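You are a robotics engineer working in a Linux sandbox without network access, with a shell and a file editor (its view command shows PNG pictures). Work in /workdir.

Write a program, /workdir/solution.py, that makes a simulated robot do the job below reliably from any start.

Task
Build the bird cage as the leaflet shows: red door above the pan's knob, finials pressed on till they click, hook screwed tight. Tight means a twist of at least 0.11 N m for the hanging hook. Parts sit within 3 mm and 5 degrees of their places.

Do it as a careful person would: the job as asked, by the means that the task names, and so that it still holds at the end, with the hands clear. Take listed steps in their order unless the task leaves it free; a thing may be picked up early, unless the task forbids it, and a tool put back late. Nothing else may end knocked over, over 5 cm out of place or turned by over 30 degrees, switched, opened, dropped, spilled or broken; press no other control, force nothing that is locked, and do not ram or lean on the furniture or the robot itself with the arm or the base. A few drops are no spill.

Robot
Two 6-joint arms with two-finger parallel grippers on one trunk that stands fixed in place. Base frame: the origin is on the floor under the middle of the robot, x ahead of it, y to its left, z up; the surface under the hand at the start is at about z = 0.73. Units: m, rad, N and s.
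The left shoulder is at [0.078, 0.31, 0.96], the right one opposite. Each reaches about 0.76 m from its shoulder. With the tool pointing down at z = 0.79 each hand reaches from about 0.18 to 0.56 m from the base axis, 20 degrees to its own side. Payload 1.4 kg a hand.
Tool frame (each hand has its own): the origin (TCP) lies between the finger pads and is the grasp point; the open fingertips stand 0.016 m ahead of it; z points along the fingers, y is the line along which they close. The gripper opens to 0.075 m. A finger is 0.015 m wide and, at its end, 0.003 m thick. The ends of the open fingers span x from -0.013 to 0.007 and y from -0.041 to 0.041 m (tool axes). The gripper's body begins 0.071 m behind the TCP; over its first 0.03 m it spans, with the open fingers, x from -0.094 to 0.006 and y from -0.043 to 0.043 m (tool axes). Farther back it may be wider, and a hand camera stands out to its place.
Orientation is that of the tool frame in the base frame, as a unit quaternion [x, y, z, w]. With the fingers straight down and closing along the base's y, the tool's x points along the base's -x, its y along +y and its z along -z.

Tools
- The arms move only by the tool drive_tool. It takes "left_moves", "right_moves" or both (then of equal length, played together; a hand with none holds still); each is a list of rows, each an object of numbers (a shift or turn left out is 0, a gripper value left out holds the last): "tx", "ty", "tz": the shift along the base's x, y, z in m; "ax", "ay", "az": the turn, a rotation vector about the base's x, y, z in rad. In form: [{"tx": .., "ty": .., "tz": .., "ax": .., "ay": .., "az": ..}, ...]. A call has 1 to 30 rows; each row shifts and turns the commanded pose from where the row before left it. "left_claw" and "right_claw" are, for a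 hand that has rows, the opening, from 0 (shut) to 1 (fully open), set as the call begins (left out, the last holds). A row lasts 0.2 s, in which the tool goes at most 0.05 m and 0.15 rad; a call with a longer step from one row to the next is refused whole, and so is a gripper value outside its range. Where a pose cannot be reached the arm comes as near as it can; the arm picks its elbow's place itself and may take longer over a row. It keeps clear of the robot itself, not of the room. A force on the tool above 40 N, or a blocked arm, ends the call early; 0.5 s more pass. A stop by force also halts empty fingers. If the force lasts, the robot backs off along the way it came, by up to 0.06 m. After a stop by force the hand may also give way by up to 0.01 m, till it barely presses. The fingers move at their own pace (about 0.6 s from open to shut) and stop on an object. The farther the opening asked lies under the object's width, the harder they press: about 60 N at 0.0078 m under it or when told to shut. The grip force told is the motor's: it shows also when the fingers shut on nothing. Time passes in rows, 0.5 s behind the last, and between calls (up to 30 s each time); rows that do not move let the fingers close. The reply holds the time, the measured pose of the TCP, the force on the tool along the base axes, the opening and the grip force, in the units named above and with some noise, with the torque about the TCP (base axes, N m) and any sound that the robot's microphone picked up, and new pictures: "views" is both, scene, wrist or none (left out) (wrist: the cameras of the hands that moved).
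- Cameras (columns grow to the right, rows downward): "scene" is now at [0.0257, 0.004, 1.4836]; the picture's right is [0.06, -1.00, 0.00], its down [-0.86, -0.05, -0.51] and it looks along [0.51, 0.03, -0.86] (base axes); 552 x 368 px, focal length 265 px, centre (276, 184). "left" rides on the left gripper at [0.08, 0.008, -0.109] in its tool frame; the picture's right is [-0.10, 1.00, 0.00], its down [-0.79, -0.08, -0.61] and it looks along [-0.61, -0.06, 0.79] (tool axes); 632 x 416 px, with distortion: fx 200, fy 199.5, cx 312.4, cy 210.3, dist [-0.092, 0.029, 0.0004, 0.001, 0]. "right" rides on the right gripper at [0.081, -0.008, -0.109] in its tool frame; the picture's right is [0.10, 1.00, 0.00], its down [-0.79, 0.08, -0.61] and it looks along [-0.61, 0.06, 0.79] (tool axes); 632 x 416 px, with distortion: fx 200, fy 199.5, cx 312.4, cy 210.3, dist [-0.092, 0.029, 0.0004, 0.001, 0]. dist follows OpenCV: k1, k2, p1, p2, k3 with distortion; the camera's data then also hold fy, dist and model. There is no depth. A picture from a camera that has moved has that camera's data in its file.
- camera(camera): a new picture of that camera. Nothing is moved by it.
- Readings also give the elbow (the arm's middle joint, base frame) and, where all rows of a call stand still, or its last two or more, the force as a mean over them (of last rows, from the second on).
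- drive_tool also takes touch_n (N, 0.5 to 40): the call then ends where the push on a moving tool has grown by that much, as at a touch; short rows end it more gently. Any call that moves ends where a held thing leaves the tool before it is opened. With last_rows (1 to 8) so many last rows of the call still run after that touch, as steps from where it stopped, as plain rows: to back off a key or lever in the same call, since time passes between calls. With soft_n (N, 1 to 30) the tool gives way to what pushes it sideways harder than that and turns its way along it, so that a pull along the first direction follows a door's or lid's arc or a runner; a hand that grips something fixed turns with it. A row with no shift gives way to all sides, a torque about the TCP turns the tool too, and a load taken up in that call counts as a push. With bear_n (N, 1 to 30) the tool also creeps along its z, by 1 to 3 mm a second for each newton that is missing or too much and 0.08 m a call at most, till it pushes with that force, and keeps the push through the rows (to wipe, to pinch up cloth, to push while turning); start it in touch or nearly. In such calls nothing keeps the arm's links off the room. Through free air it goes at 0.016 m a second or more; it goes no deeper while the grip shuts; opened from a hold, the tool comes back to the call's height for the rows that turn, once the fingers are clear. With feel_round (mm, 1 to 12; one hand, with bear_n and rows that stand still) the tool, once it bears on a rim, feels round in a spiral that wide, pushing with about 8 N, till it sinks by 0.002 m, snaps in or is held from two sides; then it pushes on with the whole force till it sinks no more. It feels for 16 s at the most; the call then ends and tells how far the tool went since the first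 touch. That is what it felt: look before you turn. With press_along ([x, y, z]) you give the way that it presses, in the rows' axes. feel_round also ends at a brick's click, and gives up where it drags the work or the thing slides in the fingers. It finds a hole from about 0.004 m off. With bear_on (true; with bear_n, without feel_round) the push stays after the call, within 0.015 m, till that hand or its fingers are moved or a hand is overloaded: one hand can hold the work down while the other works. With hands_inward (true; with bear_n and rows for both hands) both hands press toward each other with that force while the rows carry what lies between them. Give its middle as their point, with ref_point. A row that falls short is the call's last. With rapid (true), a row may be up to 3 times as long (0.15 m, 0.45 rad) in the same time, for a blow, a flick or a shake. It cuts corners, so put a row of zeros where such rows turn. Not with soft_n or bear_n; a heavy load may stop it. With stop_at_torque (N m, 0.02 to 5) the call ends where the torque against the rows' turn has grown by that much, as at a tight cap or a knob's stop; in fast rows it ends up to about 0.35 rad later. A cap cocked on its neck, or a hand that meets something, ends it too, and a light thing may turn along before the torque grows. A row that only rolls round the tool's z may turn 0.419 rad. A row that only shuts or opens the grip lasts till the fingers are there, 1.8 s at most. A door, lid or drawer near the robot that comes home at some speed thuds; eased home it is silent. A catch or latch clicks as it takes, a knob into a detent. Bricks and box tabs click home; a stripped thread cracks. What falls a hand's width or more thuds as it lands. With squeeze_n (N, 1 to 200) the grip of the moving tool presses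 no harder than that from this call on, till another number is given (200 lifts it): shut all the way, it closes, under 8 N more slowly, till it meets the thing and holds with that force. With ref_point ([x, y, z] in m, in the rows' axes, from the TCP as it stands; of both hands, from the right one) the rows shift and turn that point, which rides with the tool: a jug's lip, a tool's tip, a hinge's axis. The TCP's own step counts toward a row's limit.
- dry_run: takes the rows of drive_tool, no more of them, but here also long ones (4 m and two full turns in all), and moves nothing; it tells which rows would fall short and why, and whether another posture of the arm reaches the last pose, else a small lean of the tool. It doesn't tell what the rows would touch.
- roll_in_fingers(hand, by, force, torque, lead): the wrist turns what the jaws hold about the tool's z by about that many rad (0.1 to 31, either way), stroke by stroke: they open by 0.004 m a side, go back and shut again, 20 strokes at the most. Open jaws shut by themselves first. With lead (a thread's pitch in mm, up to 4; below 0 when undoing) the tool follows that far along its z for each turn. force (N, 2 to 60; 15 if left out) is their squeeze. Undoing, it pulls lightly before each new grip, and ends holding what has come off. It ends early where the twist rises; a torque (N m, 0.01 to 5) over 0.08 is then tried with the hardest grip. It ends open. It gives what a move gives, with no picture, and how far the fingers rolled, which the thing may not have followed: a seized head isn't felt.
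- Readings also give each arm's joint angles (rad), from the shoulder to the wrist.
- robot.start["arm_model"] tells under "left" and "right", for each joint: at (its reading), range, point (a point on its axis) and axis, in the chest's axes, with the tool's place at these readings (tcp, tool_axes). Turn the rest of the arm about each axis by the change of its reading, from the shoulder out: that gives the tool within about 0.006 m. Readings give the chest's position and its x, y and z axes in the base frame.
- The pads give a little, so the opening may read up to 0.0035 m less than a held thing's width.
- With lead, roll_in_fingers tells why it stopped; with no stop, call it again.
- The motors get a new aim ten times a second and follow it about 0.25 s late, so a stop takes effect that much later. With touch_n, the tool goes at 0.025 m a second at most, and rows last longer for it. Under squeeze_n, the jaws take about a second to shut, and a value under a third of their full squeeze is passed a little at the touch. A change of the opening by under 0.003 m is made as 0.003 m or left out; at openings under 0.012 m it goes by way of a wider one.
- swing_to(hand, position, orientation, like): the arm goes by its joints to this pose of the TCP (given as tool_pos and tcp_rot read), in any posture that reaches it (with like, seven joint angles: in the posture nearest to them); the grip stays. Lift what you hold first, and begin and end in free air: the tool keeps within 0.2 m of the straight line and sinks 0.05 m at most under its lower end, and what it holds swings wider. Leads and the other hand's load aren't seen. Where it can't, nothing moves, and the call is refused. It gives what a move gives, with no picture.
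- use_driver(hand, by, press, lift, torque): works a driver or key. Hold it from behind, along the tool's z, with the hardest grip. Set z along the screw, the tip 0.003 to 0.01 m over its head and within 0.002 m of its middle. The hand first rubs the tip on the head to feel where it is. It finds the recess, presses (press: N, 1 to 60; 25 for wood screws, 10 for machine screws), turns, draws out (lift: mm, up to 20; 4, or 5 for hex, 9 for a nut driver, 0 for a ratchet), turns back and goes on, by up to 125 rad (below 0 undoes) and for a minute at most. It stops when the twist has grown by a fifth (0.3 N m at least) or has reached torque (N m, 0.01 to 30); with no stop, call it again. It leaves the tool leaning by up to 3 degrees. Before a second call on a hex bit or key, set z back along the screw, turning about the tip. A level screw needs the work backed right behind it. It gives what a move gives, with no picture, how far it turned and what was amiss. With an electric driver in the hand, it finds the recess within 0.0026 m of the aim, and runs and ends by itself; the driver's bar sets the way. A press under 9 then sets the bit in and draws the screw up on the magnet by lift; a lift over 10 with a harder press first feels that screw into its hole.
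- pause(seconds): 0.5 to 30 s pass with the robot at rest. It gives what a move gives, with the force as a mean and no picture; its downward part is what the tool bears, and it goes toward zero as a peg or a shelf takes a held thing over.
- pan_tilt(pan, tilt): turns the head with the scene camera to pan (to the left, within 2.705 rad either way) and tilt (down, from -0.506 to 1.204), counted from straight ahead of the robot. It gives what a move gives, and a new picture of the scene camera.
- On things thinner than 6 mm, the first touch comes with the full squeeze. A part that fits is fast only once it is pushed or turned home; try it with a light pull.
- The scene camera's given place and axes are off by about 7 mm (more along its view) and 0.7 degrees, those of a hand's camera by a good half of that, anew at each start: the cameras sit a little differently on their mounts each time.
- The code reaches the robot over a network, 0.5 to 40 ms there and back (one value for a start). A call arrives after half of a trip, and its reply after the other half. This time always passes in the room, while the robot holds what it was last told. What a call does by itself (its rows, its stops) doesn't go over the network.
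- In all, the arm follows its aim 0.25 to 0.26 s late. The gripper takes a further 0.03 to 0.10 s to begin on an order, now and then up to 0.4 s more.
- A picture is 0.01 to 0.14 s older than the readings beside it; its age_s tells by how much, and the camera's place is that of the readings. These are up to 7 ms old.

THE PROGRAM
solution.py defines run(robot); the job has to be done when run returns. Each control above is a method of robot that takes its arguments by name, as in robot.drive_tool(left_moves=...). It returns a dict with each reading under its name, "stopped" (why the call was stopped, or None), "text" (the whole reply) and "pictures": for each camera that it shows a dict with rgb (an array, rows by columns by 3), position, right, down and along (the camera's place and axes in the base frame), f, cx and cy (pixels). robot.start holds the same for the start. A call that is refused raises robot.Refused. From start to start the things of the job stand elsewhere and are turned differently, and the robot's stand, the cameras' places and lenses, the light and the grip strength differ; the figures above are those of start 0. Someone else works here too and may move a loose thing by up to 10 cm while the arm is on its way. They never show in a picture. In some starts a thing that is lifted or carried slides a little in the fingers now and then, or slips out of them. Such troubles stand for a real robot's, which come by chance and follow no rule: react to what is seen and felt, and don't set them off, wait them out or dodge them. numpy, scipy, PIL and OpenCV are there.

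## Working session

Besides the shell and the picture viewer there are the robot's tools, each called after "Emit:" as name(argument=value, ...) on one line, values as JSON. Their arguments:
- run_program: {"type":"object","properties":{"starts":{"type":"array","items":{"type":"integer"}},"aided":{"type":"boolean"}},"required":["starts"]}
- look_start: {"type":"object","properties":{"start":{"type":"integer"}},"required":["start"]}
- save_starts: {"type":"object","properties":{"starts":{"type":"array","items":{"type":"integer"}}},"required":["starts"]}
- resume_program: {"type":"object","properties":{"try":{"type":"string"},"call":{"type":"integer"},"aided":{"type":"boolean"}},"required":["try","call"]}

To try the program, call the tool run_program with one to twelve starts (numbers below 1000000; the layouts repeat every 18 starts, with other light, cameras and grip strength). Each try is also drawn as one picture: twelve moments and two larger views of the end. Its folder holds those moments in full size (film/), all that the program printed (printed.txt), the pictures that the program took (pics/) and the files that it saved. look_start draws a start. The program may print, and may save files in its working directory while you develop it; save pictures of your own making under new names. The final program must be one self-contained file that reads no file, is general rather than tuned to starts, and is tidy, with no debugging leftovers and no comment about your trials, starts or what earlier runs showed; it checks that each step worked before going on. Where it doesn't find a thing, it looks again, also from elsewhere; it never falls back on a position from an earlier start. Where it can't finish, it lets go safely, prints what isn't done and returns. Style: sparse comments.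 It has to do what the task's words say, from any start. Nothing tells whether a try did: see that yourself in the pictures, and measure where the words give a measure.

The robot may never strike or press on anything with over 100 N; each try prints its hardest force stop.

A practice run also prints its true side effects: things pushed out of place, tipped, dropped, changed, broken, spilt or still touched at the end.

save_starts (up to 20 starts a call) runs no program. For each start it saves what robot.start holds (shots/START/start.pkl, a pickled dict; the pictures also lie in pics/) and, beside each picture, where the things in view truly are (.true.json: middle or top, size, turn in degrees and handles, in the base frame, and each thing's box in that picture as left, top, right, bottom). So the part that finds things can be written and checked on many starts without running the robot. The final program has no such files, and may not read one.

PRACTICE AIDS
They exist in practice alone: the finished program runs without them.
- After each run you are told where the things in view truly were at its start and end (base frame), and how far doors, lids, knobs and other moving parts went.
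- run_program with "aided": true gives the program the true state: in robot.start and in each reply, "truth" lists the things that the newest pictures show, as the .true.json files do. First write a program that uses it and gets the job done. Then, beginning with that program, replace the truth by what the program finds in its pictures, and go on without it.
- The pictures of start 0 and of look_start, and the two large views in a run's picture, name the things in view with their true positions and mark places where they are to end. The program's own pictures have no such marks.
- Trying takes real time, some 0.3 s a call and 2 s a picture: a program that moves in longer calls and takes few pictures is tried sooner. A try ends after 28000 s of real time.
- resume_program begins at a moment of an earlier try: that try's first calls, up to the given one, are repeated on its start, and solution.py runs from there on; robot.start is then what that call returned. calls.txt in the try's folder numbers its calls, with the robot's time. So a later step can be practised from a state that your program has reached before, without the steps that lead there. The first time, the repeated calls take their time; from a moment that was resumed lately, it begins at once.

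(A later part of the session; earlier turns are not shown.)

```bash
cd /workdir; cat src/h_hand.py src/i_grip.py; cat dev/harness.py
```

```text
# ---------------------------------------------------------------- moving a hand

ROW_KEYS = ('tx', 'ty', 'tz', 'ax', 'ay', 'az')
DEADBAND = np.array([2.6, 4.7, 3.8, 2.7, 4.0, 3.0]) * 1e-3


class Trouble(Exception):
    """A step has not worked."""


def row(shift=(0, 0, 0), turn=(0, 0, 0)):
    return dict(zip(ROW_KEYS, map(float, np.r_[shift, turn])))


def row_between(A, B):
    return row(B[:3, 3] - A[:3, 3], rotvec(B[:3, :3] @ A[:3, :3].T))


def steps_between(A, B, step, turn):
    return 1 + int(max(np.linalg.norm(B[:3, 3] - A[:3, 3]) / step, np.linalg.norm(rotvec(B[:3, :3] @ A[:3, :3].T)) / turn))


class Rig:
    """The robot and the world as it is known."""

    def __init__(self, robot):
        self.robot, self.world = robot, World(robot.start)
        self.reply, self.heard = robot.start, ''

    def call(self, name, **arguments):
        try:
            self.reply = getattr(self.robot, name)(**arguments)
        except self.robot.Refused as refusal:
            raise Trouble(f'{name} was refused: {refusal}')
        self.heard += self.reply['text']
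        for side, arm in self.world.arms.items():
            if side + '_joint angles' in self.reply:
                arm.read(self.reply)
        return self.reply

    def picture(self, camera):
        return Picture(camera, self.call('camera', camera=camera)['pictures'][camera])


class Hand:
    def __init__(self, rig, side):
        self.rig, self.side, self.world = rig, side, rig.world
        self.arm = self.world.arms[side]
        self.goal, self.lead, self.strain = self.arm.q.copy(), np.zeros(6), np.zeros(6)
        self.force, self.torque = np.zeros((2, 3))
        self.picture = self.held = self.choice = None
        self.grip_width = 0.0

    @property
    def pose(self):
        return self.arm.pose

    @property
    def aimed(self):
        return self.arm.chain.tool(self.arm.true_joints(self.goal))

    def drive(self, rows, width=None, **options):
        """Plays rows; True if they ran to their end."""
        if width is not None:
            options[self.side + '_claw'] = float(np.clip(width / OPEN_WIDTH, 0, 1))
        for k in range(0, len(rows), 30):
            reply = self.rig.call('drive_tool', **{self.side + '_moves': rows[k:k + 30]}, views='none', **options)
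            self.force, self.torque = (np.array(reply[self.side + key]) for key in ('_force', '_torque'))
            if self.held and self.arm.width < self.grip_width - 0.003:
                self.lose()
            if 'would meet' in reply['text']:
                self.goal, self.world.berth = self.arm.q.copy(), self.world.berth + 0.012
                raise Trouble(f'the {self.side} arm came too near the robot')
            if reply['stopped'] or 'out of reach' in reply['text']:
                return False
        return True

    def shut(self, squeeze=200):
        self.drive([row()], width=0, squeeze_n=squeeze)
        self.grip_width = self.arm.width

    def open(self, width):
        self.held, self.arm.load = None, 0.0
        self.drive([row()], width=width)

    def lose(self):
        thing, self.held, self.arm.load = self.held, None, 0.0
        self.goal, self.strain = self.arm.q.copy(), np.zeros(6)
        self.world.attach(thing, self.world.table)
        thing.astray = True
        raise Trouble(f'the {thing.kind.name} slipped out')

    def follow(self, Q, pauses=(), trust=1.0, push=None, **options):
        """Goes through postures, each a row apart. The command leads each joint by its friction.

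        'trust' is the share of the remaining error that is put down to the arm and not to a touch.
        'push' are joint torques to build up on the way."""
        goal, lead, command, rows = self.goal, self.lead, self.goal + self.lead + self.strain, []
        strain = np.zeros(6) if push is None else push / STIFFNESS
        Q = list(Q) + [Q[-1]] * int(np.abs(strain - self.strain).max() / 0.03 + 1 - len(Q))
        for k, (q, bent) in enumerate(zip(Q, np.linspace(self.strain, strain, len(Q) + 1)[1:])):
            goal, lead = q, np.clip(lead + 4 * (q - goal), -DEADBAND, DEADBAND)
            before, command = command, goal + lead + bent
            rows += [row_between(*self.arm.chain.tool([before, command]))] + [row()] * (k in pauses)
        done = self.drive(rows + [row()], **options)
        self.goal, self.lead, self.strain = goal + (trust if done else 1) * (self.arm.q - goal), lead, strain * done
        return done

    def go(self, goal, width=None, skip=()):
        """Travels to a posture along a clear path."""
        space = Space(self.world, self.arm, max(self.arm.width, width or 0), skip)
        corners = space.path(self.arm.q, goal) if joint_room(goal) > 0 else None
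        if corners is None:
            raise Trouble(f'no clear way for the {self.side} hand')
        Q, pauses = [], []
        for a, b in zip([self.goal] + corners, corners):
            fine = self.arm.chain.tool(np.linspace(a, b, 9))
            count = max(np.abs(b - a).max() / 0.16, np.linalg.norm(np.diff(fine[:, :3, 3], axis=0), axis=1).max() * 8 / 0.036,
                        max(np.linalg.norm(rotvec(A[:3, :3].T @ B[:3, :3])) for A, B in zip(fine, fine[1:])) * 8 / 0.12)
            Q += list(np.linspace(a, b, int(count) + 2)[1:])
            pauses.append(len(Q) - 1)
        if not self.follow(Q, pauses, width=width):
            raise Trouble(f'the {self.side} hand was stopped on its way')

    def travel(self, T, **options):
        self.go(self.arm.aim(T), **options)

    def line(self, *goals, step=0.015, turn=0.08, force=None, point=(0, 0, 0), trust=0.4, **options):
        """Moves the tool on straight lines through some poses, and ends pushing with a force at a point of it."""
        Q = []
        for A, B in zip((self.aimed,) + goals, goals):
            count = steps_between(A, B, step, min(turn, 10 * step))
            Q += [self.arm.aim(between(A, B, (k + 1) / count)) for k in range(count)]
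        if joint_room(np.array(Q)).min() < -0.005:
            raise Trouble(f'out of reach for the {self.side} hand')
        if force is None:
            return self.follow(Q, trust=trust, **options)
        return self.follow(Q, trust=0, push=self.arm.chain.torques(Q[-1], force, point), **options)

    def look(self, *watch):
        self.picture = self.rig.picture(self.side)
        self.world.see(self.picture, watch)


# ---------------------------------------------------------------- ways to hold each part

class Grips:
    """Tool poses in a part's frame. Sizes in mm: the fingertips go 'depth' below the spot between the pads."""

    def __init__(self, kind, spots, tilts, best_tilt, depth, width, lift, entry, gap=8, squeeze=200, flat=True):
        self.width, self.opening = width * MM, (width + 2 * gap) * MM
        self.lift, self.entry, self.squeeze, self.flat = lift * MM, entry * MM, squeeze, flat
        balls, found = hand_balls(self.opening), []
        for spot, azimuths in spots:
            for azimuth in azimuths:
                for tilt in tilts:
                    s, c = np.sin(np.radians(tilt)), np.cos(np.radians(tilt))
                    bite = (depth - 5.2 * abs(s)) / (c + 0.37 * abs(s))
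                    frame = at(*spot, azimuth)
                    G = frame @ pose(ry(-tilt) @ DOWN) @ at(0.37 * bite - 1, 0, bite - 16)
                    away = unit(UP - G[:3, 2])
                    if all((kind.distance(apply(G, balls[:, :3]) + d * away) - balls[:, 3]).min() > 0.0004 for d in (0, 0.02, 0.04)):
                        found.append((G, frame, away, 0.003 * abs(tilt - best_tilt)))
        self.poses, self.frames, self.aways, self.costs = (np.array(a) for a in zip(*found))


def make_grips():
    around, ends, square = range(0, 360, 15), (0, 180), (0, 90, 180, 270)
    panel = dict(tilts=(15, 25, 35, 45, 55, 65), best_tilt=35, depth=17, width=5.8, lift=42, entry=125.5, gap=9)
    grips = {
        BASE: Grips(BASE, [((90 * s, y, 43), (90, 270)) for s in SIGNS for y in (-40, 0, 40)] + [((0, 71 * s, 36), ends) for s in SIGNS],
                    (0, 15, 30, 45, 55), 30, 5, 25, 0, 0),
        PAN: Grips(PAN, [((x, -72.5, 13.4), ends) for x in (-45, -30, 30, 45)], (0, 10, 20, 30, 40, 50), 20, 8, 5.5, 45, 0, gap=7),
        GRATE: Grips(GRATE, [((40 * s, 0, 12.5), around) for s in SIGNS], (0, 15, 30, 45), 20, 5, 41.4, 45, 10.6, gap=7, flat=False),
        CUP: Grips(CUP, [((0, 0, 27), around)], (0, 15, 30, 45), 25, 12, 36, 45, 9, gap=7, squeeze=14, flat=False),
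        POST: Grips(POST, [((0, 0, z), square) for z in (130, 150)], (20, 30, 40, 50, 60), 45, 16, 21.4, 48, 31.5, gap=7),
        PERCH: Grips(PERCH, [((x, 0, 0), ends) for x in (-20, 0, 20)], (10, 15, 20, 30, 40), 15, 7.5, 9.8, 40, 52, gap=7),
        ROOF: Grips(ROOF, [((0, 0, 42), around)], (0, 15, 30, 45), 25, 8, 27.8, 45, 21.5, flat=False),
        FINIAL: Grips(FINIAL, [((0, 0, 10), around)], (10, 20, 30, 40, 50), 15, 5.5, 17.8, 35, 13.5, gap=7, flat=False),
        HOOK: Grips(HOOK, [((0, 0, 10.5), (0, 180, -15, 15, 165, 195, -30, 30, 150, 210))], (20, 30, 40), 25, 6, 26, 35, 11, gap=10, flat=False),
    }
    for kind in (SHORT, LONG, DOOR):
        grips[kind] = Grips(kind, [((x, 0, 132), ends) for x in (-40, -20, 0, 20, 40)], **panel)
    return grips


class Choice:
    """One hand, one grip and one of the equivalent seats."""

    def __init__(self, hand, grips, index, seat, score):
        self.hand, self.grips, self.index, self.seat, self.score = hand, grips, index, seat, score
        self.pose, self.frame, self.away = grips.poses[index], grips.frames[index], grips.aways[index]


def choices(hand, thing, grips, sources, targets, push=0.0, enough=20):
    """Grips for carrying a part through some poses, the best first.

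    'sources' are the poses of the part where it is taken, from its resting place on. 'targets' lists
    (seat, poses) in the same way for every place it may go to, from the final pose outward.
    A hand that holds the part already is left with its grip."""
    def postures(poses):
        T = np.array([X @ grips.poses for X in poses])
        away = grips.aways @ poses[0][:3, :3].T
        return hand.arm.reach(np.r_[T, [moved(T[0], d * away) for d in (0.02, 0.05)]])

    skip = [t for t in hand.world.things if t.rides_on(thing)]
    space = Space(hand.world, hand.arm, grips.opening, skip, np.zeros((0, 3)), alone=True)
    taking = postures(sources) if sources else None
    leaving = [postures(poses) for _, poses in targets]
    room = np.array([joint_room(np.r_[Q, Q[:1] + hand.arm.chain.torques(Q[:1], -push * UP) / STIFFNESS]).min(0) for Q in leaving])
    if sources:
        room = np.minimum(room, joint_room(taking).min(0))
    allowed, least_gap = room > 0.03, 0.0008
    if hand.held is thing and not sources:
        allowed, least_gap = (room > 0) & (np.arange(len(grips.poses)) == hand.choice.index), 1e-5
    rough = np.where(allowed, np.minimum(room, 0.25) - grips.costs, -np.inf)
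    found, gaps = [], {}
    for target, index in zip(*np.unravel_index(np.argsort(-rough, axis=None), rough.shape)):
        if len(found) >= enough or not np.isfinite(rough[target, index]):
            break
        if index not in gaps:
            gaps[index] = space.clearance(taking[:, index]).min() if sources else FAR
        if gaps[index] > least_gap:
            both = np.array([gaps[index], space.clearance(leaving[target][:, index]).min()])
            if both.min() > least_gap:
                score = rough[target, index] + 0.15 * np.log(np.minimum(both, 0.012) / 0.012).sum()
                found.append(Choice(hand, grips, index, targets[target][0], score))
    return sorted(found, key=lambda c: -c.score)


def choose(hands, *task, **options):
    return max((c for hand in hands for c in choices(hand, *task, **options)[:1]), key=lambda c: c.score, default=None)


def choose_relay(firsts, seconds, thing):
    """One of the first grips, one of the second and a pose at which a part can change from the one to the other; or None."""
    if not firsts or not seconds:
        return None
    giver, taker, grips = firsts[0].hand, seconds[0].hand, firsts[0].grips
    world, balls = giver.world, hand_balls(grips.opening)
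    places = np.array([pose(rz(yaw), (x, y, z - thing.kind.high[2])) for x in (0.3, 0.35, 0.4, 0.45, 0.5) for y in (-0.06, 0, 0.06)
                       for z in (0.9, 1.0, 1.06, 1.12) for yaw in range(0, 360, 15)])
    radii = np.tile(balls[:, 3], 2)

    def postures(c):
        T = places @ c.pose
        Q = c.hand.arm.reach(np.array([moved(T, d * places[:, :3, :3] @ c.away) for d in (0, 0.025, 0.05)]))
        return c, Q, joint_room(Q).min(0), np.concatenate([apply(moved(c.pose, d * c.away), balls[:, :3]) for d in (0, 0.025)])

    found = []
    for (a, Qa, room_a, Pa), (b, Qb, room_b, Pb) in product(map(postures, firsts), map(postures, seconds)):
        room = np.minimum(room_a, room_b)
        if room.max() > 0.05 and (cdist(Pa, Pb) - radii[:, None] - radii - (0.02 + world.berth) * (radii > 0)).min() > 0.008:
            found += [(min(room[k], 0.25) + a.score + b.score - 0.2 * places[k, 2, 3], a, b, k, Qa[:, k], Qb[:, k])
                      for k in np.flatnonzero(room > 0.05)]
    for _, a, b, k, Qa, Qb in sorted(found, key=lambda f: -f[0])[:3000]:
        giving = Space(world, giver.arm, grips.opening, [thing], apply(inv(a.pose), thing.kind.points), alone=True)
        if giving.clearance(Qa[0])[0] > 0.035:
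            taking = Space(world, taker.arm, grips.opening, [thing], np.zeros((0, 3)), alone=True)
            if taking.clearance(Qb).min() > 0.03:
                taking.avoid(giver.arm, Qa[0], grips.opening)
                if taking.clearance(Qb).min() > 0.008:
                    return a, b, places[k]
    return None
"""Development wrapper: tracing, overlays, checkpoints."""
import sys,pickle,time,os,traceback,re
sys.path.insert(0,'/workdir/dev')
import core
from core import *
np.set_printoptions(suppress=True,linewidth=200,precision=1)
S=dict(n=0,pic=0,t0=time.time(),job=None,time=0)
def log(*a):
    with open('trace.txt','a') as f: print(f"[{S['n']}]",*a,file=f)
core.log=log
def mmdeg(v): return np.r_[v[:3]*1000,np.degrees(v[3:])]
core.mmdeg=mmdeg
def overlay(w,pic):
    raw=pic.raw; im=cv2.resize(raw[:,:,::-1],None,fx=2,fy=2,interpolation=cv2.INTER_CUBIC)
    im=(255*(im/255.)**0.8).astype(np.uint8); o=w.outline(pic,4)
    if len(o.uv):
        o.scan(4); a=o.agree(np.zeros(len(o.uv)))
        for uv,g in zip(o.uv,a): cv2.circle(im,tuple(np.round(((uv+.5)*2-.5)*8).astype(int)),5,(0,255,0) if g>.5 else (255,0,255),-1,cv2.LINE_AA,3)
    return im if pic.camera=='scene' else im[::-1,::-1]
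_pi=Picture.__init__
def pi(self,camera,data): _pi(self,camera,data); self.raw=data['rgb']; self.data={k:v for k,v in data.items()}
Picture.__init__=pi
_see=World.see
def see(self,pic,watch=()):
    before={t:t.local for t in self.things}; cam=self.camera_pose(pic)
    os.makedirs('ov',exist_ok=True)
    if S.get('keep'): pickle.dump((Dump.dumps((self,pic.camera,pic.data,watch))),open(f"ov/{S['n']}.pkl",'wb'))
    r=_see(self,pic,watch)
    e=mmdeg(untwist(inv(cam)@self.camera_pose(pic)))
    log('see',pic.camera,'inn %.1f %.2f'%(np.linalg.norm(e[:3]),np.linalg.norm(e[3:])),*[f"{t.kind.name}:{t.fit:.2f}/{t.points} {mmdeg(untwist(inv(before[t])@t.local))}" for t in watch])
    cv2.imwrite(f"ov/{S['n']}.jpg",overlay(self,pic),[1,88]); return r
World.see=see
_call=Rig.call
def call(self,name,**k):
    S['n']+=1; r=_call(self,name,**k); S['time']=r.get('time_s',S['time'])
    if 'truth' in r: S['truth']=r['truth']
    if name!='camera':
        h='left' if 'left_moves' in k or k.get('hand')=='left' else 'right'
        extra=[l for l in r['text'].split('\n') if not re.match(r'(time_s|left_|right_|chest|head pan|(left|right) joints allow)',l)]
        log(name,h[0],len(k.get(h+'_moves',())),{a:(round(b,2) if isinstance(b,float) else b) for a,b in k.items() if 'moves' not in a and a!='views'} or '','t',S['time'],'F',r.get(h+'_force'),'w %.1f'%(1000*r.get(h+'_gripper_width',0)),*extra)
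    return r
Rig.call=call
KINDS={k:v for k,v in vars(core).items() if isinstance(v,Kind)}
class Dump(pickle.Pickler):
    def persistent_id(self,o):
        if isinstance(o,Kind):
            for k,v in KINDS.items():
                if v is o: return k
        if isinstance(o,(Picture,)) or (S['job'] is not None and o is S['job'].rig.robot): return 'none'
    @staticmethod
    def dumps(o):
        import io; f=io.BytesIO(); Dump(f).dump(o); return f.getvalue()
class Load(pickle.Unpickler):
    def persistent_load(self,p): return KINDS.get(p)
    @staticmethod
    def loads(b):
        import io; return Load(io.BytesIO(b)).load()
def checkpoint(job,tag):
    os.makedirs('ck',exist_ok=True); rep=job.rig.reply; job.rig.reply=None; pat=job.patterns; job.patterns={}
    open(f"ck/{S['n']}.pkl",'wb').write(Dump.dumps((job,S['n'],tag))); job.rig.reply=rep; job.patterns=pat
    log('== checkpoint',tag,'real %.0f'%(time.time()-S['t0']))
core.checkpoint=checkpoint
def fixup(job):
    job.world.berth=0
    for h in job.hands.values():
        if not hasattr(h,'goal'): h.goal,h.lead=h.arm.q.copy(),h.command-h.arm.q
        if not hasattr(h,'strain'): h.strain=np.zeros(6)
        if not hasattr(h,'held'): h.held=h.choice=None; h.grip_width=0
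    for t in job.world.things:
        if not hasattr(t,'home'): t.home=None; t.astray=False
        if not getattr(t,'votes',None):
            t.votes,t.turned={},0
            if t.kind in (BASE,SHORT,LONG,DOOR): t.votes={f:10.*(f==(t.kind,0)) for f in ([(BASE, 0), (BASE, 180)] if t.kind is BASE else [(SHORT, 0), (SHORT, 180), (LONG, 0), (DOOR, 0)])}
    if os.path.exists('/workdir/dev/fix.py'): exec(open('/workdir/dev/fix.py').read())
def begin(robot,resume=None):
    S['keep']=True
    if resume and robot.start.get('time_s',1)>0:
        job,S['n'],tag=Load.loads(open('/workdir/runs/%s/ck/%d.pkl'%resume,'rb').read()); job.rig.robot=robot; job.grips=make_grips(); fixup(job)
    else: job=Job(robot)
    S['job']=job; return job
```

```bash
cd /workdir; ls -la --time-style=full-iso runs | tail -12; for s in 18 19 20 21; do d=runs/022_start$s; echo $d; ls -la --time-style=full-iso $d | head -20; grep checkpoint $d/trace.txt | awk '{print $1,$4,$5,$NF}' | tr '\n' ';'; echo; done; nproc; free -g; df -h /workdir
```

```text
drwxr-xr-x  6 agent agent 4096 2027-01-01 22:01:59.651899131 +0000 019_start20
drwxr-xr-x  6 agent agent 4096 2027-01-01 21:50:15.975869451 +0000 019_start21
drwxr-xr-x  4 agent agent 4096 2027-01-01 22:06:16.935909983 +0000 020_start1
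drwxr-xr-x  6 agent agent 4096 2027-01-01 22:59:21.564044305 +0000 021_start18
drwxr-xr-x  6 agent agent 4096 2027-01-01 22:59:42.440045185 +0000 021_start19
drwxr-xr-x  6 agent agent 4096 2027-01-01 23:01:34.416049908 +0000 021_start20
drwxr-xr-x  6 agent agent 4096 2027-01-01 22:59:21.144044287 +0000 021_start21
drwxr-xr-x  6 agent agent 4096 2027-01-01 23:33:14.704130059 +0000 022_start18
drwxr-xr-x  6 agent agent 4096 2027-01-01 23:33:16.208130123 +0000 022_start19
drwxr-xr-x  6 agent agent 4096 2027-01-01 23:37:57.720141996 +0000 022_start20
drwxr-xr-x  6 agent agent 4096 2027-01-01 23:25:46.588111158 +0000 022_start21
drwxr-xr-x  3 agent agent 4096 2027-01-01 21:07:54.343762249 +0000 fake
runs/022_start18
total 1628
drwxr-xr-x  6 agent agent    4096 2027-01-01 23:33:14.704130059 +0000 .
drwxr-xr-x 40 agent agent    4096 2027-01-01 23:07:09.888064058 +0000 ..
-rw-r--r--  1 agent agent   14716 1970-01-01 00:00:00.000000000 +0000 calls.txt
drwxr-xr-x  2 agent agent    4096 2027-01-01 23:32:54.404129203 +0000 ck
drwxr-xr-x  2 agent agent    4096 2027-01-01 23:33:14.632130056 +0000 film
-rw-r--r--  1 agent agent 1514128 1970-01-01 00:00:00.000000000 +0000 film.png
drwxr-xr-x  2 agent agent   12288 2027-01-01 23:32:50.712129047 +0000 ov
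drwxr-xr-x  2 agent agent   20480 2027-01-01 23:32:50.391269069 +0000 pics
-rw-r--r--  1 agent agent     401 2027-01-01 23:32:55.072129231 +0000 printed.txt
-rw-r--r--  1 agent agent     614 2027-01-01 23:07:07.827245982 +0000 solution.py
-rw-r--r--  1 agent agent   67415 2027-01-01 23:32:55.072129231 +0000 trace.txt
[13] step 0 40;[43] step 1 72;[49] step 2 80;[73] step 3 129;[85] hover real 148;[98] step 4 163;[108] hover real 176;[121] step 5 193;[131] hover real 206;[144] step 6 224;[155] hover real 242;[168] step 7 262;[178] hover real 281;[191] step 8 302;[203] hover real 323;[216] step 9 349;[228] hover real 371;[241] step 10 399;[265] hover real 456;[282] step 11 495;[295] hover real 520;[312] step 12 560;[335] step 13 598;[357] step 14 632;[369] hover real 652;[386] step 15 696;[399] hover real 716;[416] step 16 759;[427] hover real 783;[438] step 17 801;[448] hover real 813;[462] step 18 843;[472] hover real 857;[487] step 19 891;[497] hover real 904;[512] step 20 937;[522] hover real 951;[536] step 21 983;[546] hover real 998;[683] step 22 1543;[684] trouble real 1546;[684] trouble real 1546;[684] trouble real 1546;[684] trouble real 1546;job.k=k; checkpoint(job,f'step {k} done');
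runs/022_start19
total 1628
drwxr-xr-x  6 agent agent    4096 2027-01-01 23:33:16.208130123 +0000 .
drwxr-xr-x 40 agent agent    4096 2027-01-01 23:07:09.888064058 +0000 ..
-rw-r--r--  1 agent agent   14519 1970-01-01 00:00:00.000000000 +0000 calls.txt
drwxr-xr-x  2 agent agent    4096 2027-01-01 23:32:57.068129315 +0000 ck
drwxr-xr-x  2 agent agent    4096 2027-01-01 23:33:16.140130120 +0000 film
-rw-r--r--  1 agent agent 1515818 1970-01-01 00:00:00.000000000 +0000 film.png
drwxr-xr-x  2 agent agent   12288 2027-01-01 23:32:53.712129174 +0000 ov
drwxr-xr-x  2 agent agent   20480 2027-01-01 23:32:53.399375231 +0000 pics
-rw-r--r--  1 agent agent     401 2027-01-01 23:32:57.720129343 +0000 printed.txt
-rw-r--r--  1 agent agent     614 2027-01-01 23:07:09.894447911 +0000 solution.py
-rw-r--r--  1 agent agent   66751 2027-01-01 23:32:57.720129343 +0000 trace.txt
[13] step 0 40;[43] step 1 76;[49] step 2 83;[77] step 3 142;[80] hover real 151;[93] step 4 167;[103] hover real 180;[116] step 5 196;[126] hover real 212;[139] step 6 230;[149] hover real 247;[162] step 7 269;[172] hover real 285;[185] step 8 307;[197] hover real 328;[210] step 9 354;[221] hover real 376;[234] step 10 405;[258] hover real 460;[275] step 11 501;[288] hover real 526;[305] step 12 563;[328] step 13 608;[350] step 14 647;[362] hover real 666;[379] step 15 705;[392] hover real 724;[409] step 16 760;[420] hover real 784;[431] step 17 803;[441] hover real 814;[456] step 18 846;[466] hover real 860;[480] step 19 889;[490] hover real 901;[505] step 20 934;[515] hover real 947;[529] step 21 975;[539] hover real 991;[674] step 22 1544;[675] trouble real 1546;[675] trouble real 1547;[675] trouble real 1547;[675] trouble real 1547;job.k=k; checkpoint(job,f'step {k} done');
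runs/022_start20
total 1576
drwxr-xr-x  6 agent agent    4096 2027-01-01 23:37:57.720141996 +0000 .
drwxr-xr-x 40 agent agent    4096 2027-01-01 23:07:09.888064058 +0000 ..
-rw-r--r--  1 agent agent   17317 1970-01-01 00:00:00.000000000 +0000 calls.txt
drwxr-xr-x  2 agent agent    4096 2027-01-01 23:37:36.096141084 +0000 ck
drwxr-xr-x  2 agent agent    4096 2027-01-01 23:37:57.320141980 +0000 film
-rw-r--r--  1 agent agent 1433050 1970-01-01 00:00:00.000000000 +0000 film.png
drwxr-xr-x  2 agent agent   20480 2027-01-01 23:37:33.028140955 +0000 ov
drwxr-xr-x  2 agent agent   20480 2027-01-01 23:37:32.737300729 +0000 pics
-rw-r--r--  1 agent agent     401 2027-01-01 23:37:36.828141115 +0000 printed.txt
-rw-r--r--  1 agent agent     614 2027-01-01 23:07:08.927975100 +0000 solution.py
-rw-r--r--  1 agent agent   78299 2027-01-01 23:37:36.828141115 +0000 trace.txt
[13] step 0 40;[71] step 1 103;[77] trouble real 109;[84] step 2 117;[104] trouble real 177;[128] step 3 250;[131] hover real 258;[152] step 4 283;[162] hover real 295;[187] step 5 327;[197] hover real 344;[218] step 6 378;[229] hover real 399;[242] step 7 420;[253] hover real 442;[266] step 8 467;[276] hover real 488;[289] step 9 514;[299] hover real 537;[312] step 10 563;[336] hover real 617;[353] step 11 654;[366] hover real 675;[383] step 12 709;[406] step 13 742;[428] step 14 773;[442] hover real 799;[459] step 15 839;[472] hover real 859;[489] step 16 899;[500] hover real 918;[517] step 17 947;[527] hover real 958;[541] step 18 988;[551] hover real 1001;[565] step 19 1031;[575] hover real 1045;[589] step 20 1072;[599] hover real 1086;[614] step 21 1118;[624] hover real 1135;[799] step 22 1824;[800] trouble real 1826;[800] trouble real 1827;[800] trouble real 1827;[800] trouble real 1827;job.k=k; checkpoint(job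,f'step {k} done');
runs/022_start21
total 1636
drwxr-xr-x  6 agent agent    4096 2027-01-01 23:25:46.588111158 +0000 .
drwxr-xr-x 40 agent agent    4096 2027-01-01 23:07:09.888064058 +0000 ..
-rw-r--r--  1 agent agent   12131 1970-01-01 00:00:00.000000000 +0000 calls.txt
drwxr-xr-x  2 agent agent    4096 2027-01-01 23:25:25.649045425 +0000 ck
drwxr-xr-x  2 agent agent    4096 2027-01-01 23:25:46.536111156 +0000 film
-rw-r--r--  1 agent agent 1535329 1970-01-01 00:00:00.000000000 +0000 film.png
drwxr-xr-x  2 agent agent   12288 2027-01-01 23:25:22.853485296 +0000 ov
drwxr-xr-x  2 agent agent   20480 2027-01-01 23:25:22.534369877 +0000 pics
-rw-r--r--  1 agent agent     401 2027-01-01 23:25:25.652110275 +0000 printed.txt
-rw-r--r--  1 agent agent     614 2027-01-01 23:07:08.792751423 +0000 solution.py
-rw-r--r--  1 agent agent   58379 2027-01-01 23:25:25.652110275 +0000 trace.txt
[13] step 0 40;[43] step 1 73;[49] step 2 80;[81] step 3 169;[84] hover real 178;[97] step 4 194;[107] hover real 208;[120] step 5 226;[131] hover real 242;[144] step 6 259;[155] hover real 278;[184] step 7 323;[194] hover real 343;[207] step 8 368;[217] hover real 389;[230] step 9 416;[240] hover real 442;[253] step 10 470;[260] trouble real 484;[286] hover real 542;[303] step 11 581;[316] hover real 605;[333] step 12 645;[356] step 13 681;[378] step 14 714;[392] hover real 737;[409] step 15 781;[422] hover real 803;[439] step 16 852;[449] trouble real 871;[461] hover real 894;[472] step 17 911;[482] hover real 925;[497] step 18 956;[507] hover real 971;[522] step 19 1005;[531] trouble real 1018;[545] trouble real 1046;[558] trouble real 1073;[571] trouble real 1096;job.k=k; checkpoint(job,f'step {k} done');
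2
               total        used        free      shared  buff/cache   available
Mem:               3           0           2           0           0           3
Swap:              0           0           0
Filesystem      Size  Used Avail Use% Mounted on
/dev/vda        252G   11G   71G  13% /
```

```bash
cd /workdir; cat src/c_view.py src/d_arm.py; cat dev/dry.py dev/ad.sh
```

```text
# ---------------------------------------------------------------- pictures

# log(R/G), log(G/B), log brightness against the table: means, then spreads
COLOURS = {
    WOOD: (0.62, 0.36, -0.35, 0.16, 0.16, 0.60),
    CANE: (0.12, 0.66, 0.30, 0.09, 0.20, 0.60),
    BRASS: (0.20, 1.15, 0.00, 0.12, 0.50, 0.60),
    IVORY: (0.01, 0.10, 0.55, 0.05, 0.08, 0.35),
    CHINA: (-0.01, -0.03, 0.35, 0.05, 0.08, 0.40),
    STEEL: (-0.07, -0.08, 0.15, 0.06, 0.08, 0.55),
    SLATE: (0.02, 0.02, -0.60, 0.07, 0.08, 0.50),
    BLACK: (-0.02, -0.05, -1.00, 0.08, 0.10, 0.45),
    RED: (1.30, 0.05, -0.45, 0.40, 0.25, 0.50),
    BLUE: (-0.15, -0.45, -0.40, 0.15, 0.25, 0.45),
    BEECH: (0.14, 0.28, 0.00, 0.06, 0.08, 0.55),
}
COLOUR_TABLE = np.array([(0, 0, 0, 9, 9, 9)] + [COLOURS[s] for s in sorted(COLOURS)], np.float32)


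class Picture:
    def __init__(self, camera, data):
        self.camera = camera
        self.f = np.array([data['f'], data.get('fy', data['f'])], float)
        self.c = np.array([data['cx'], data['cy']]) - 0.5
        self.dist = np.asarray(data.get('dist', np.zeros(5)), float)
        axes = np.c_[data['right'], data['down'], data['along']]
        self.read = pose(Rotation.from_matrix(axes).as_matrix(), data['position'])
        rgb = data['rgb'].astype(np.float32)
        self.size = np.array(rgb.shape[1::-1])
        self.rgb = rgb / self.table_grey(rgb)

    @staticmethod
    def table_grey(rgb):
        px = cv2.blur(rgb, (5, 5))[::4, ::4].reshape(-1, 3) + 1
        tone = np.log(px[:, :2] / px[:, 1:])
        lit = (px.mean(1) > 60) & (px.max(1) < 235)
        centre = np.zeros(2)
        for reach in (0.25, 0.12, 0.08):
            grey = lit & (np.abs(tone - centre).max(1) < reach)
            if grey.sum() < 50:
                return np.full(3, 110, np.float32)
            centre = np.median(tone[grey], 0)
        return (np.exp([centre[0], 0, -centre[1]]) * np.median(px[grey, 1])).astype(np.float32)

    def bend(self, xy):
        k1, k2, p1, p2, k3 = self.dist
        x, y = xy[..., 0], xy[..., 1]
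        r2 = x * x + y * y
        g = 1 + r2 * (k1 + r2 * (k2 + r2 * k3))
        return np.stack([x * g + 2 * p1 * x * y + p2 * (r2 + 2 * x * x),
                         y * g + p1 * (r2 + 2 * y * y) + 2 * p2 * x * y], -1) * self.f + self.c

    def project(self, P):
        return self.bend(np.clip(P[..., :2] / np.maximum(P[..., 2:], 1e-4), -3, 3))

    def inside(self, uv, margin=2):
        return ((uv >= margin) & (uv <= self.size - 1 - margin)).all(-1)

    def sample(self, uv, image=None):
        image = self.rgb if image is None else image
        flat = uv.reshape(-1, 2).astype(np.float32)
        n = len(flat)
        grid = np.zeros((n // 1024 + 1, 1024, 2), np.float32)
        grid.reshape(-1, 2)[:n] = flat
        out = cv2.remap(image, grid, None, cv2.INTER_LINEAR, borderMode=cv2.BORDER_REPLICATE)
        return out.reshape((-1,) + image.shape[2:])[:n].reshape(uv.shape[:-1] + image.shape[2:])


def tones(rgb):
    c = np.log(np.maximum(rgb, 0) + 0.04)
    return np.stack([c[..., 0] - c[..., 1], c[..., 1] - c[..., 2], np.log(np.maximum(rgb.mean(-1), 0) + 0.04)], -1)


def likeness(tone, stuff):
    """0 to 1: how well a colour suits a material."""
    t = COLOUR_TABLE[stuff]
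    d2 = (((tone - t[..., :3]) / t[..., 3:]) ** 2).sum(-1)
    return 1 / (1 + (d2 / 7) ** 2)


def cast(xy, bodies):
    """First hit of each ray (x, y, 1) on bodies [(mesh, pose in the camera)]: depth, body, material, normal."""
    n = len(xy)
    depth, body, stuff, normal = np.full(n, 9.0), np.full(n, -1), np.zeros(n, int), np.zeros((n, 3))
    rays = np.c_[xy, np.ones(n)]
    for k, (mesh, M) in enumerate(bodies):
        c = apply(M, mesh.corners)
        if c[:, 2].max() < 0.005:
            continue
        near = np.arange(n)
        if c[:, 2].min() > 0.005:
            c = c[:, :2] / c[:, 2:]
            near = np.flatnonzero(((xy >= c.min(0)) & (xy <= c.max(0))).all(1))
        if not len(near):
            continue
        N = mesh.normals @ M[:3, :3].T
        Q = apply(M, mesh.quads)
        d = (N * Q[:, 0]).sum(1)
        front = np.flatnonzero(d < 0)
        if not len(front):
            continue
        walls = np.cross(np.roll(Q[front], -1, 1), Q[front]).transpose(1, 2, 0).astype(np.float32)
        for part in np.array_split(near, len(near) * len(front) // 400000 + 1):
            r = rays[part].astype(np.float32)
            hit = r @ walls[0] >= 0
            for w in walls[1:]:
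                hit &= r @ w >= 0
            i, f = np.nonzero(hit)
            i, f = part[i], front[f]
            t = d[f] / np.minimum((rays[i] * N[f]).sum(1), -1e-9)
            order = np.argsort(-t)
            order = order[t[order] < depth[i[order]]]
            i, f = i[order], f[order]
            depth[i], body[i], stuff[i], normal[i] = t[order], k, mesh.stuff[f], N[f]
    return depth, body, stuff, normal


class Outline:
    """Points along the visible edges of some bodies, and what the picture shows across each."""

    def __init__(self, pic, bodies, wanted, spacing=3.0):
        found = [self.sample_edges(pic, k, *bodies[k], spacing) for k in wanted]
        body, edge, along, P, D = (np.concatenate(a) for a in zip(*found))
        xy = P[:, :2] / P[:, 2:]
        tangent = unit(D[:, :2] - xy * D[:, 2:])
        across = tangent[:, ::-1] * (1, -1) / pic.f[0]
        n = len(P)
        steps = (-0.15, 0.15, -1.8, 1.8)
        depth, owner, stuff, normal = (a.reshape((4, n) + a.shape[1:]) for a in
                                       cast(np.concatenate([xy + s * across for s in steps]), bodies))
        slack = 0.0004 + 0.008 * P[:, 2]
        own = (np.abs(depth[:2] - P[:, 2]) < slack) & (owner[:2] == body)
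        shown = own.any(0) & (depth[:2].min(0) > P[:, 2] - slack)
        crease = (normal[0] * normal[1]).sum(1) < 0.8
        self.step = (stuff[0] != stuff[1])
        real = self.step | crease | (np.abs(depth[0] - depth[1]) > 0.004)
        alone = (stuff[0] == stuff[2]) & (stuff[1] == stuff[3])
        for a, b in ((0, 2), (1, 3)):
            alone &= self.step | ((normal[a] * normal[b]).sum(1) > 0.8)
        keep = shown & real & alone
        self.pic, self.step, self.usable = pic, self.step[keep], keep[keep]
        self.body, self.edge, self.along, self.P = body[keep], edge[keep], along[keep], P[keep]
        self.stuff = stuff[:2, keep]
        xy, tangent = xy[keep], tangent[keep]
        self.uv = pic.bend(xy)
        self.tangent = unit(pic.bend(xy + 1e-4 * tangent) - self.uv)
        self.normal = self.tangent[:, ::-1] * (1, -1)
        # pixels across the edge per metre that the point moves in the camera's frame
        g = np.stack([((pic.project(self.P + 1e-5 * e) - self.uv) * self.normal).sum(1) for e in np.eye(3)], 1) / 1e-5
        self.gain = np.c_[g, np.cross(self.P, g)]

    @staticmethod
    def sample_edges(pic, k, mesh, M, spacing):
        eye = inv(M)[:3, 3]
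        facing = ((eye - mesh.edges[:, :1]) * mesh.normals[mesh.sides]).sum(2) > 0
        index = np.flatnonzero(np.where(mesh.sharp, facing.any(1), facing[:, 0] != facing[:, 1]))
        E = apply(M, mesh.edges[index])
        far = np.linalg.norm(E, axis=2)
        angle = np.linalg.norm(E[:, 0] / far[:, :1] - E[:, 1] / far[:, 1:], axis=1)
        count = np.floor(angle * pic.f[0] / spacing + (index * 0.618) % 1).astype(int)
        row = np.repeat(np.arange(len(index)), count)
        s = (np.arange(len(row)) - np.repeat(np.cumsum(count) - count, count) + 0.5) / count[row]
        t = s * far[row, 0] / (s * far[row, 0] + (1 - s) * far[row, 1])
        D = E[row, 1] - E[row, 0]
        P = E[row, 0] + t[:, None] * D
        ok = (P[:, 2] > 0.015) & pic.inside(pic.project(P), 4)
        return np.full(ok.sum(), k), index[row][ok], t[ok], P[ok], D[ok]

    def scan(self, reach, keep=5):
        """Colour steps within reach pixels of each point: their offsets and how well they suit the model."""
        s = np.arange(-2 * int(reach + 4), 2 * int(reach + 4) + 1) / 2
        line = self.uv[:, None] + s[:, None] * self.normal[:, None]
        colour = sum(self.pic.sample(line + t * self.tangent[:, None]) for t in (-1.2, 0, 1.2)) / 3
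        slope = gaussian_filter1d(colour, 1.5, axis=1, order=1) * 2
        grey = slope.mean(2)
        power = np.sqrt(grey ** 2 + 4 * ((slope - grey[..., None]) ** 2).mean(2))
        mid, left, right = power[:, 5:-5], power[:, 4:-6], power[:, 6:-4]
        tone = tones(gaussian_filter1d(colour, 1.0, axis=1))
        before, after = tone[:, 1:-9], tone[:, 9:-1]
        a, b = self.stuff[0][:, None], self.stuff[1][:, None]
        fit = likeness(before, a) * likeness(after, b)
        for side, other, stuff, beyond in ((before, after, a, b), (after, before, b, a)):
            fit *= np.where(beyond == ANY, 1 - 0.8 * np.minimum(likeness(other, stuff) / likeness(side, stuff), 1), 1)
        contrast = mid / (colour[:, 5:-5].mean(2) + 0.25)
        score = fit * contrast ** 2 / (contrast ** 2 + 0.035 ** 2) * ((mid > left) & (mid >= right))
        score *= self.pic.inside(line[:, 5:-5]) & self.usable[:, None]
        offset = s[5:-5] + 0.25 * (right - left) / np.maximum(2 * mid - left - right, 1e-6)
        best = np.argsort(-score, 1)[:, :keep]
        self.score = np.take_along_axis(score, best, 1)
        self.offset = np.where(self.score > 0, np.take_along_axis(offset, best, 1), 99)

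    def pull(self, moved, sigma):
        """Soft matches for points that have moved by so many pixels: target offsets and weights."""
        sigma = np.broadcast_to(sigma, moved.shape)[:, None]
        w = self.score * np.exp(-0.5 * ((self.offset - moved[:, None]) / sigma) ** 2)
        total = w.sum(1)
        return (w * self.offset).sum(1) / np.maximum(total, 1e-9), total / (total + 0.15)

    def merit(self, moved, sigma):
        w = self.score * np.exp(-0.5 * ((self.offset - moved[..., None]) / sigma) ** 2)
        return np.log1p(w.max(-1) / 0.15)

    def agree(self, moved):
        w = self.score * np.exp(-0.5 * ((self.offset - moved[:, None]) / 1.0) ** 2)
        return np.minimum(w.max(1) / 0.4, 1)

    def settle(self, A, z, sigmas, noise=2.0):
        """Robust fit of whitened unknowns z, which move the points by A z pixels."""
        for sigma in sigmas:
            target, w = self.pull(A @ z, sigma)
            w = w / (noise * max(sigma, 1)) ** 2
            z = np.linalg.solve((A.T * w) @ A + np.eye(len(z)), (A.T * w) @ target)
        return z

    def search(self, A, tries=4000):
        """Like settle, but from the best of many guesses drawn from the prior."""
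        pick = np.random.default_rng(0).permutation(len(A))[:400]
        _, size, modes = np.linalg.svd(A[pick], full_matrices=False)
        spread = size / np.sqrt(len(pick))
        modes = modes[:max(1, min(8, (spread > 0.7).sum()))]
        sigma = float(np.clip(spread[0] / 5, 1.2, 3.5))
        grid = np.arange(-70, 71, dtype=float)
        table = self.merit(grid[:, None] + np.zeros(len(A)), sigma).T[pick].astype(np.float32)
        rng, B = np.random.default_rng(1), A[pick] @ modes.T
        Z = rng.normal(size=(tries, len(modes))) * 1.2
        Z[0] = 0
        for jitter in (0.35, 0.15, 0):
            cell = np.clip(np.rint(Z @ B.T).astype(int) + 70, 0, 140)
            value = table[np.arange(len(pick)), cell].sum(1) * 0.15 - 0.5 * (Z ** 2).sum(1)
            Z = Z[np.argsort(-value)[:60]]
            if jitter:
                Z = np.r_[Z, np.repeat(Z, 25, 0) + rng.normal(size=(25 * len(Z), len(modes))) * jitter]
        starts = [np.zeros(A.shape[1])] + [z @ modes for z in Z[:1]] + [z @ modes for z in Z[5::12]]
        ends = [self.settle(A, z, (sigma, sigma, 2, 1.5, 1.2)) for z in starts]
        weight = 0.15 * len(pick) / len(A)
        return max(ends, key=lambda z: self.merit(A @ z, 1.2).sum() * weight - 0.5 * z @ z)


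# ---------------------------------------------------------------- arm kinematics

UPPER, FORE, WRIST, CRANK = 0.264, 0.2523, 0.0739, 0.24
WRIST_TO_TCP = np.array([0.0445, 0.0, 0.166])
JOINT_LOW = np.array([-1.7, -1.5, 0.37, -1.536, -1.4, -2.059])
JOINT_HIGH = np.array([1.7, 2.0, 2.85, 1.536, 1.4, 2.059])
STIFFNESS = np.array([70.0, 70.0, 70.0, 11.0, 10.0, 9.0])


class Chain:
    """Joints: azimuth, shoulder, elbow, wrist pitch, wrist yaw, roll. Works on stacks of poses."""

    def __init__(self, start, side):
        points = np.array(start['arm_model'][side]['point'])
        self.foot = np.r_[points[0, :2], points[1, 2]] + start['chest position']
        self.sign = 1 if side == 'right' else -1

    def joints(self, reading):
        q, s = np.array(reading), self.sign
        return np.array([s * q[0], q[1], q[3], q[4], s * (np.pi / 2 - q[5]), s * q[6]])

    def frames(self, q):
        """Tool poses, and a point on each joint's axis with that axis."""
        a, shoulder, elbow, pitch, yaw, roll = np.moveaxis(np.asarray(q, float)[..., None], -2, 0)
        out = np.concatenate([np.cos(a), np.sin(a), 0 * a], -1)
        left = np.cross(UP, out)

        def lean(angle):
            return out * np.sin(angle) + UP * np.cos(angle)

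        S = self.foot + 0.02 * out
        E = S + UPPER * lean(shoulder)
        P = E + FORE * lean(shoulder + elbow - CRANK)
        ahead, pivot = lean(shoulder + elbow + pitch), lean(shoulder + elbow + pitch + np.pi / 2)
        W = P + WRIST * ahead
        z = ahead * np.cos(yaw) + left * np.sin(yaw)
        x = pivot * np.cos(roll) + np.cross(z, pivot) * np.sin(roll)
        T = np.zeros(z.shape[:-1] + (4, 4))
        T[..., :3, :3] = np.stack([x, np.cross(z, x), z], -1)
        T[..., :3, 3] = W + T[..., :3, :3] @ WRIST_TO_TCP
        T[..., 3, 3] = 1
        points = np.stack([self.foot + 0 * S, S, E, P, W, W], -2)
        return T, points, np.stack([UP + 0 * S, left, left, left, -pivot, z], -2)

    def tool(self, q):
        return self.frames(q)[0]

    def solve(self, T):
        """Joint angles for tool poses; NaN beyond the arm's length."""
        x, z = T[..., :3, 0], T[..., :3, 2]
        W = T[..., :3, 3] - T[..., :3, :3] @ WRIST_TO_TCP - self.foot
        a = np.arctan2(W[..., 1], W[..., 0])
        out = np.stack([np.cos(a), np.sin(a), 0 * a], -1)
        lean = np.arctan2((z * out).sum(-1), z[..., 2]) % (2 * np.pi)
        yaw = np.arcsin(np.clip((z * np.cross(UP, out)).sum(-1), -1, 1))
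        pivot = out * np.cos(lean)[..., None] - UP * np.sin(lean)[..., None]
        roll = np.arctan2((np.cross(pivot, x) * z).sum(-1), (pivot * x).sum(-1))
        r, h = (W * out).sum(-1) - 0.02 - WRIST * np.sin(lean), W[..., 2] - WRIST * np.cos(lean)
        c = (r * r + h * h - UPPER ** 2 - FORE ** 2) / (2 * UPPER * FORE)
        bend = np.where(np.abs(c) <= 1, np.arccos(np.clip(c, -1, 1)), np.nan)
        shoulder = np.arctan2(r, h) - np.arctan2(FORE * np.sin(bend), UPPER + FORE * np.cos(bend))
        return np.stack([a, shoulder, bend + CRANK, lean - shoulder - bend - CRANK, yaw, roll], -1)

    def jacobian(self, q):
        """Twist of the tool, in its own frame, per radian of each joint."""
        T, points, axes = self.frames(q)
        return np.r_[T[:3, :3].T @ np.cross(axes, T[:3, 3] - points).T, T[:3, :3].T @ axes.T]

    def torques(self, q, force, point=(0, 0, 0)):
        """Joint torques that make a point of the tool push with this force (base axes)."""
        T, points, axes = self.frames(q)
        return (np.cross(apply(T, point)[..., None, :] - points, force) * axes).sum(-1)

    def gravity(self, q, load):
        """Rough torque on each joint from the links and from a load (kg) at the tool."""
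        T, points, axes = self.frames(q)
        centres = np.array([points[1:3].mean(0), points[2:4].mean(0), points[3], apply(T, (-0.035, 0, -0.11)), T[:3, 3]])
        weights = np.outer([1.5, 1.0, 0.5, 0.9, load], -9.8 * UP)
        borne = np.array([1, 2, 3, 5, 5]) >= np.arange(6)[:, None]
        return ((np.cross(centres - points[:, None], weights) * axes[:, None]).sum(2) * borne).sum(1)


def joint_room(q):
    """How far joint angles are from their limits (rad); -1 where there is no solution."""
    stretch = 0.43 * (q[..., 2] - CRANK) ** 2 - 0.005
    return np.nan_to_num(np.minimum(np.minimum(q - JOINT_LOW, JOINT_HIGH - q).min(-1), stretch), nan=-1.0)
"""Offline: run steps from a checkpoint against a kinematic stand-in (no pictures)."""
import sys,os; sys.path.insert(0,'/workdir/dev')
import build; open('/workdir/dev/core.py','w').write(build.source())
os.makedirs('/tmp/dry',exist_ok=True); os.chdir('/tmp/dry')
import harness; from harness import *
def load(run,n):
    job,S['n'],tag=Load.loads(open(glob.glob(f'/workdir/runs/{run}*')[0]+f'/ck/{n}.pkl','rb').read()); job.grips=make_grips(); fixup(job); return job
import glob
core.log=lambda *a:print(*a) if not str(a[0]).startswith('  ') else None
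core.checkpoint=lambda *a:None
def follow(self,Q,pauses=(),trust=1,push=None,width=None,**k):
    self.goal=np.array(Q[-1]); self.arm.q=self.goal.copy(); S['rows']=S.get('rows',0)+len(Q)
    if width is not None: self.arm.width=width
    self.rig.heard='heard: snap'
    return not('stop_at_torque' in k and JOB[0].one(HOOK).local[2,3]<.0475)
def drive(self,rows,width=None,**k):
    self.torque=np.array([0,0,.3]); self.rig.heard='heard: snap'
    if width is not None:
        self.arm.width=width
        if width==0:
            t=min(self.world.things,key=lambda t:(t.kind not in JOB[0].grips,t.kind.distance(apply(inv(t.pose),self.pose[None,:3,3]))[0]))
            self.arm.width=JOB[0].grips[t.kind].width
    return True
JOB=[None]
def look(self,*w):
    for t in self.world.things: t.fit,t.points=1,50
def tell_apart(self,pic):
    for t in self.undecided(): t.votes[t.kind,t.turned]+=20
    core.log('told')
Job.tell_apart=tell_apart
Hand.follow=follow; Hand.drive=drive; Hand.look=look
def go(job,stop=99):
    JOB[0]=job
    for k,(name,step) in enumerate(job.steps()):
        if k<job.k or k>=stop: continue
        t=time.time(); S['rows']=0; step(); job.k=k+1; print('-- step',k,'%.1fs'%(time.time()-t),'rows',S['rows'])
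if __name__=='__main__': go(load(sys.argv[1],int(sys.argv[2])))
(python3 dev/alldry.py "$1[0::2]" $2 > /tmp/a.txt 2>&1 &  sleep 3; python3 dev/alldry.py "$1[1::2]" $2 > /tmp/b.txt 2>&1; wait); cat /tmp/a.txt /tmp/b.txt | cut -c1-220 | sort -n
```

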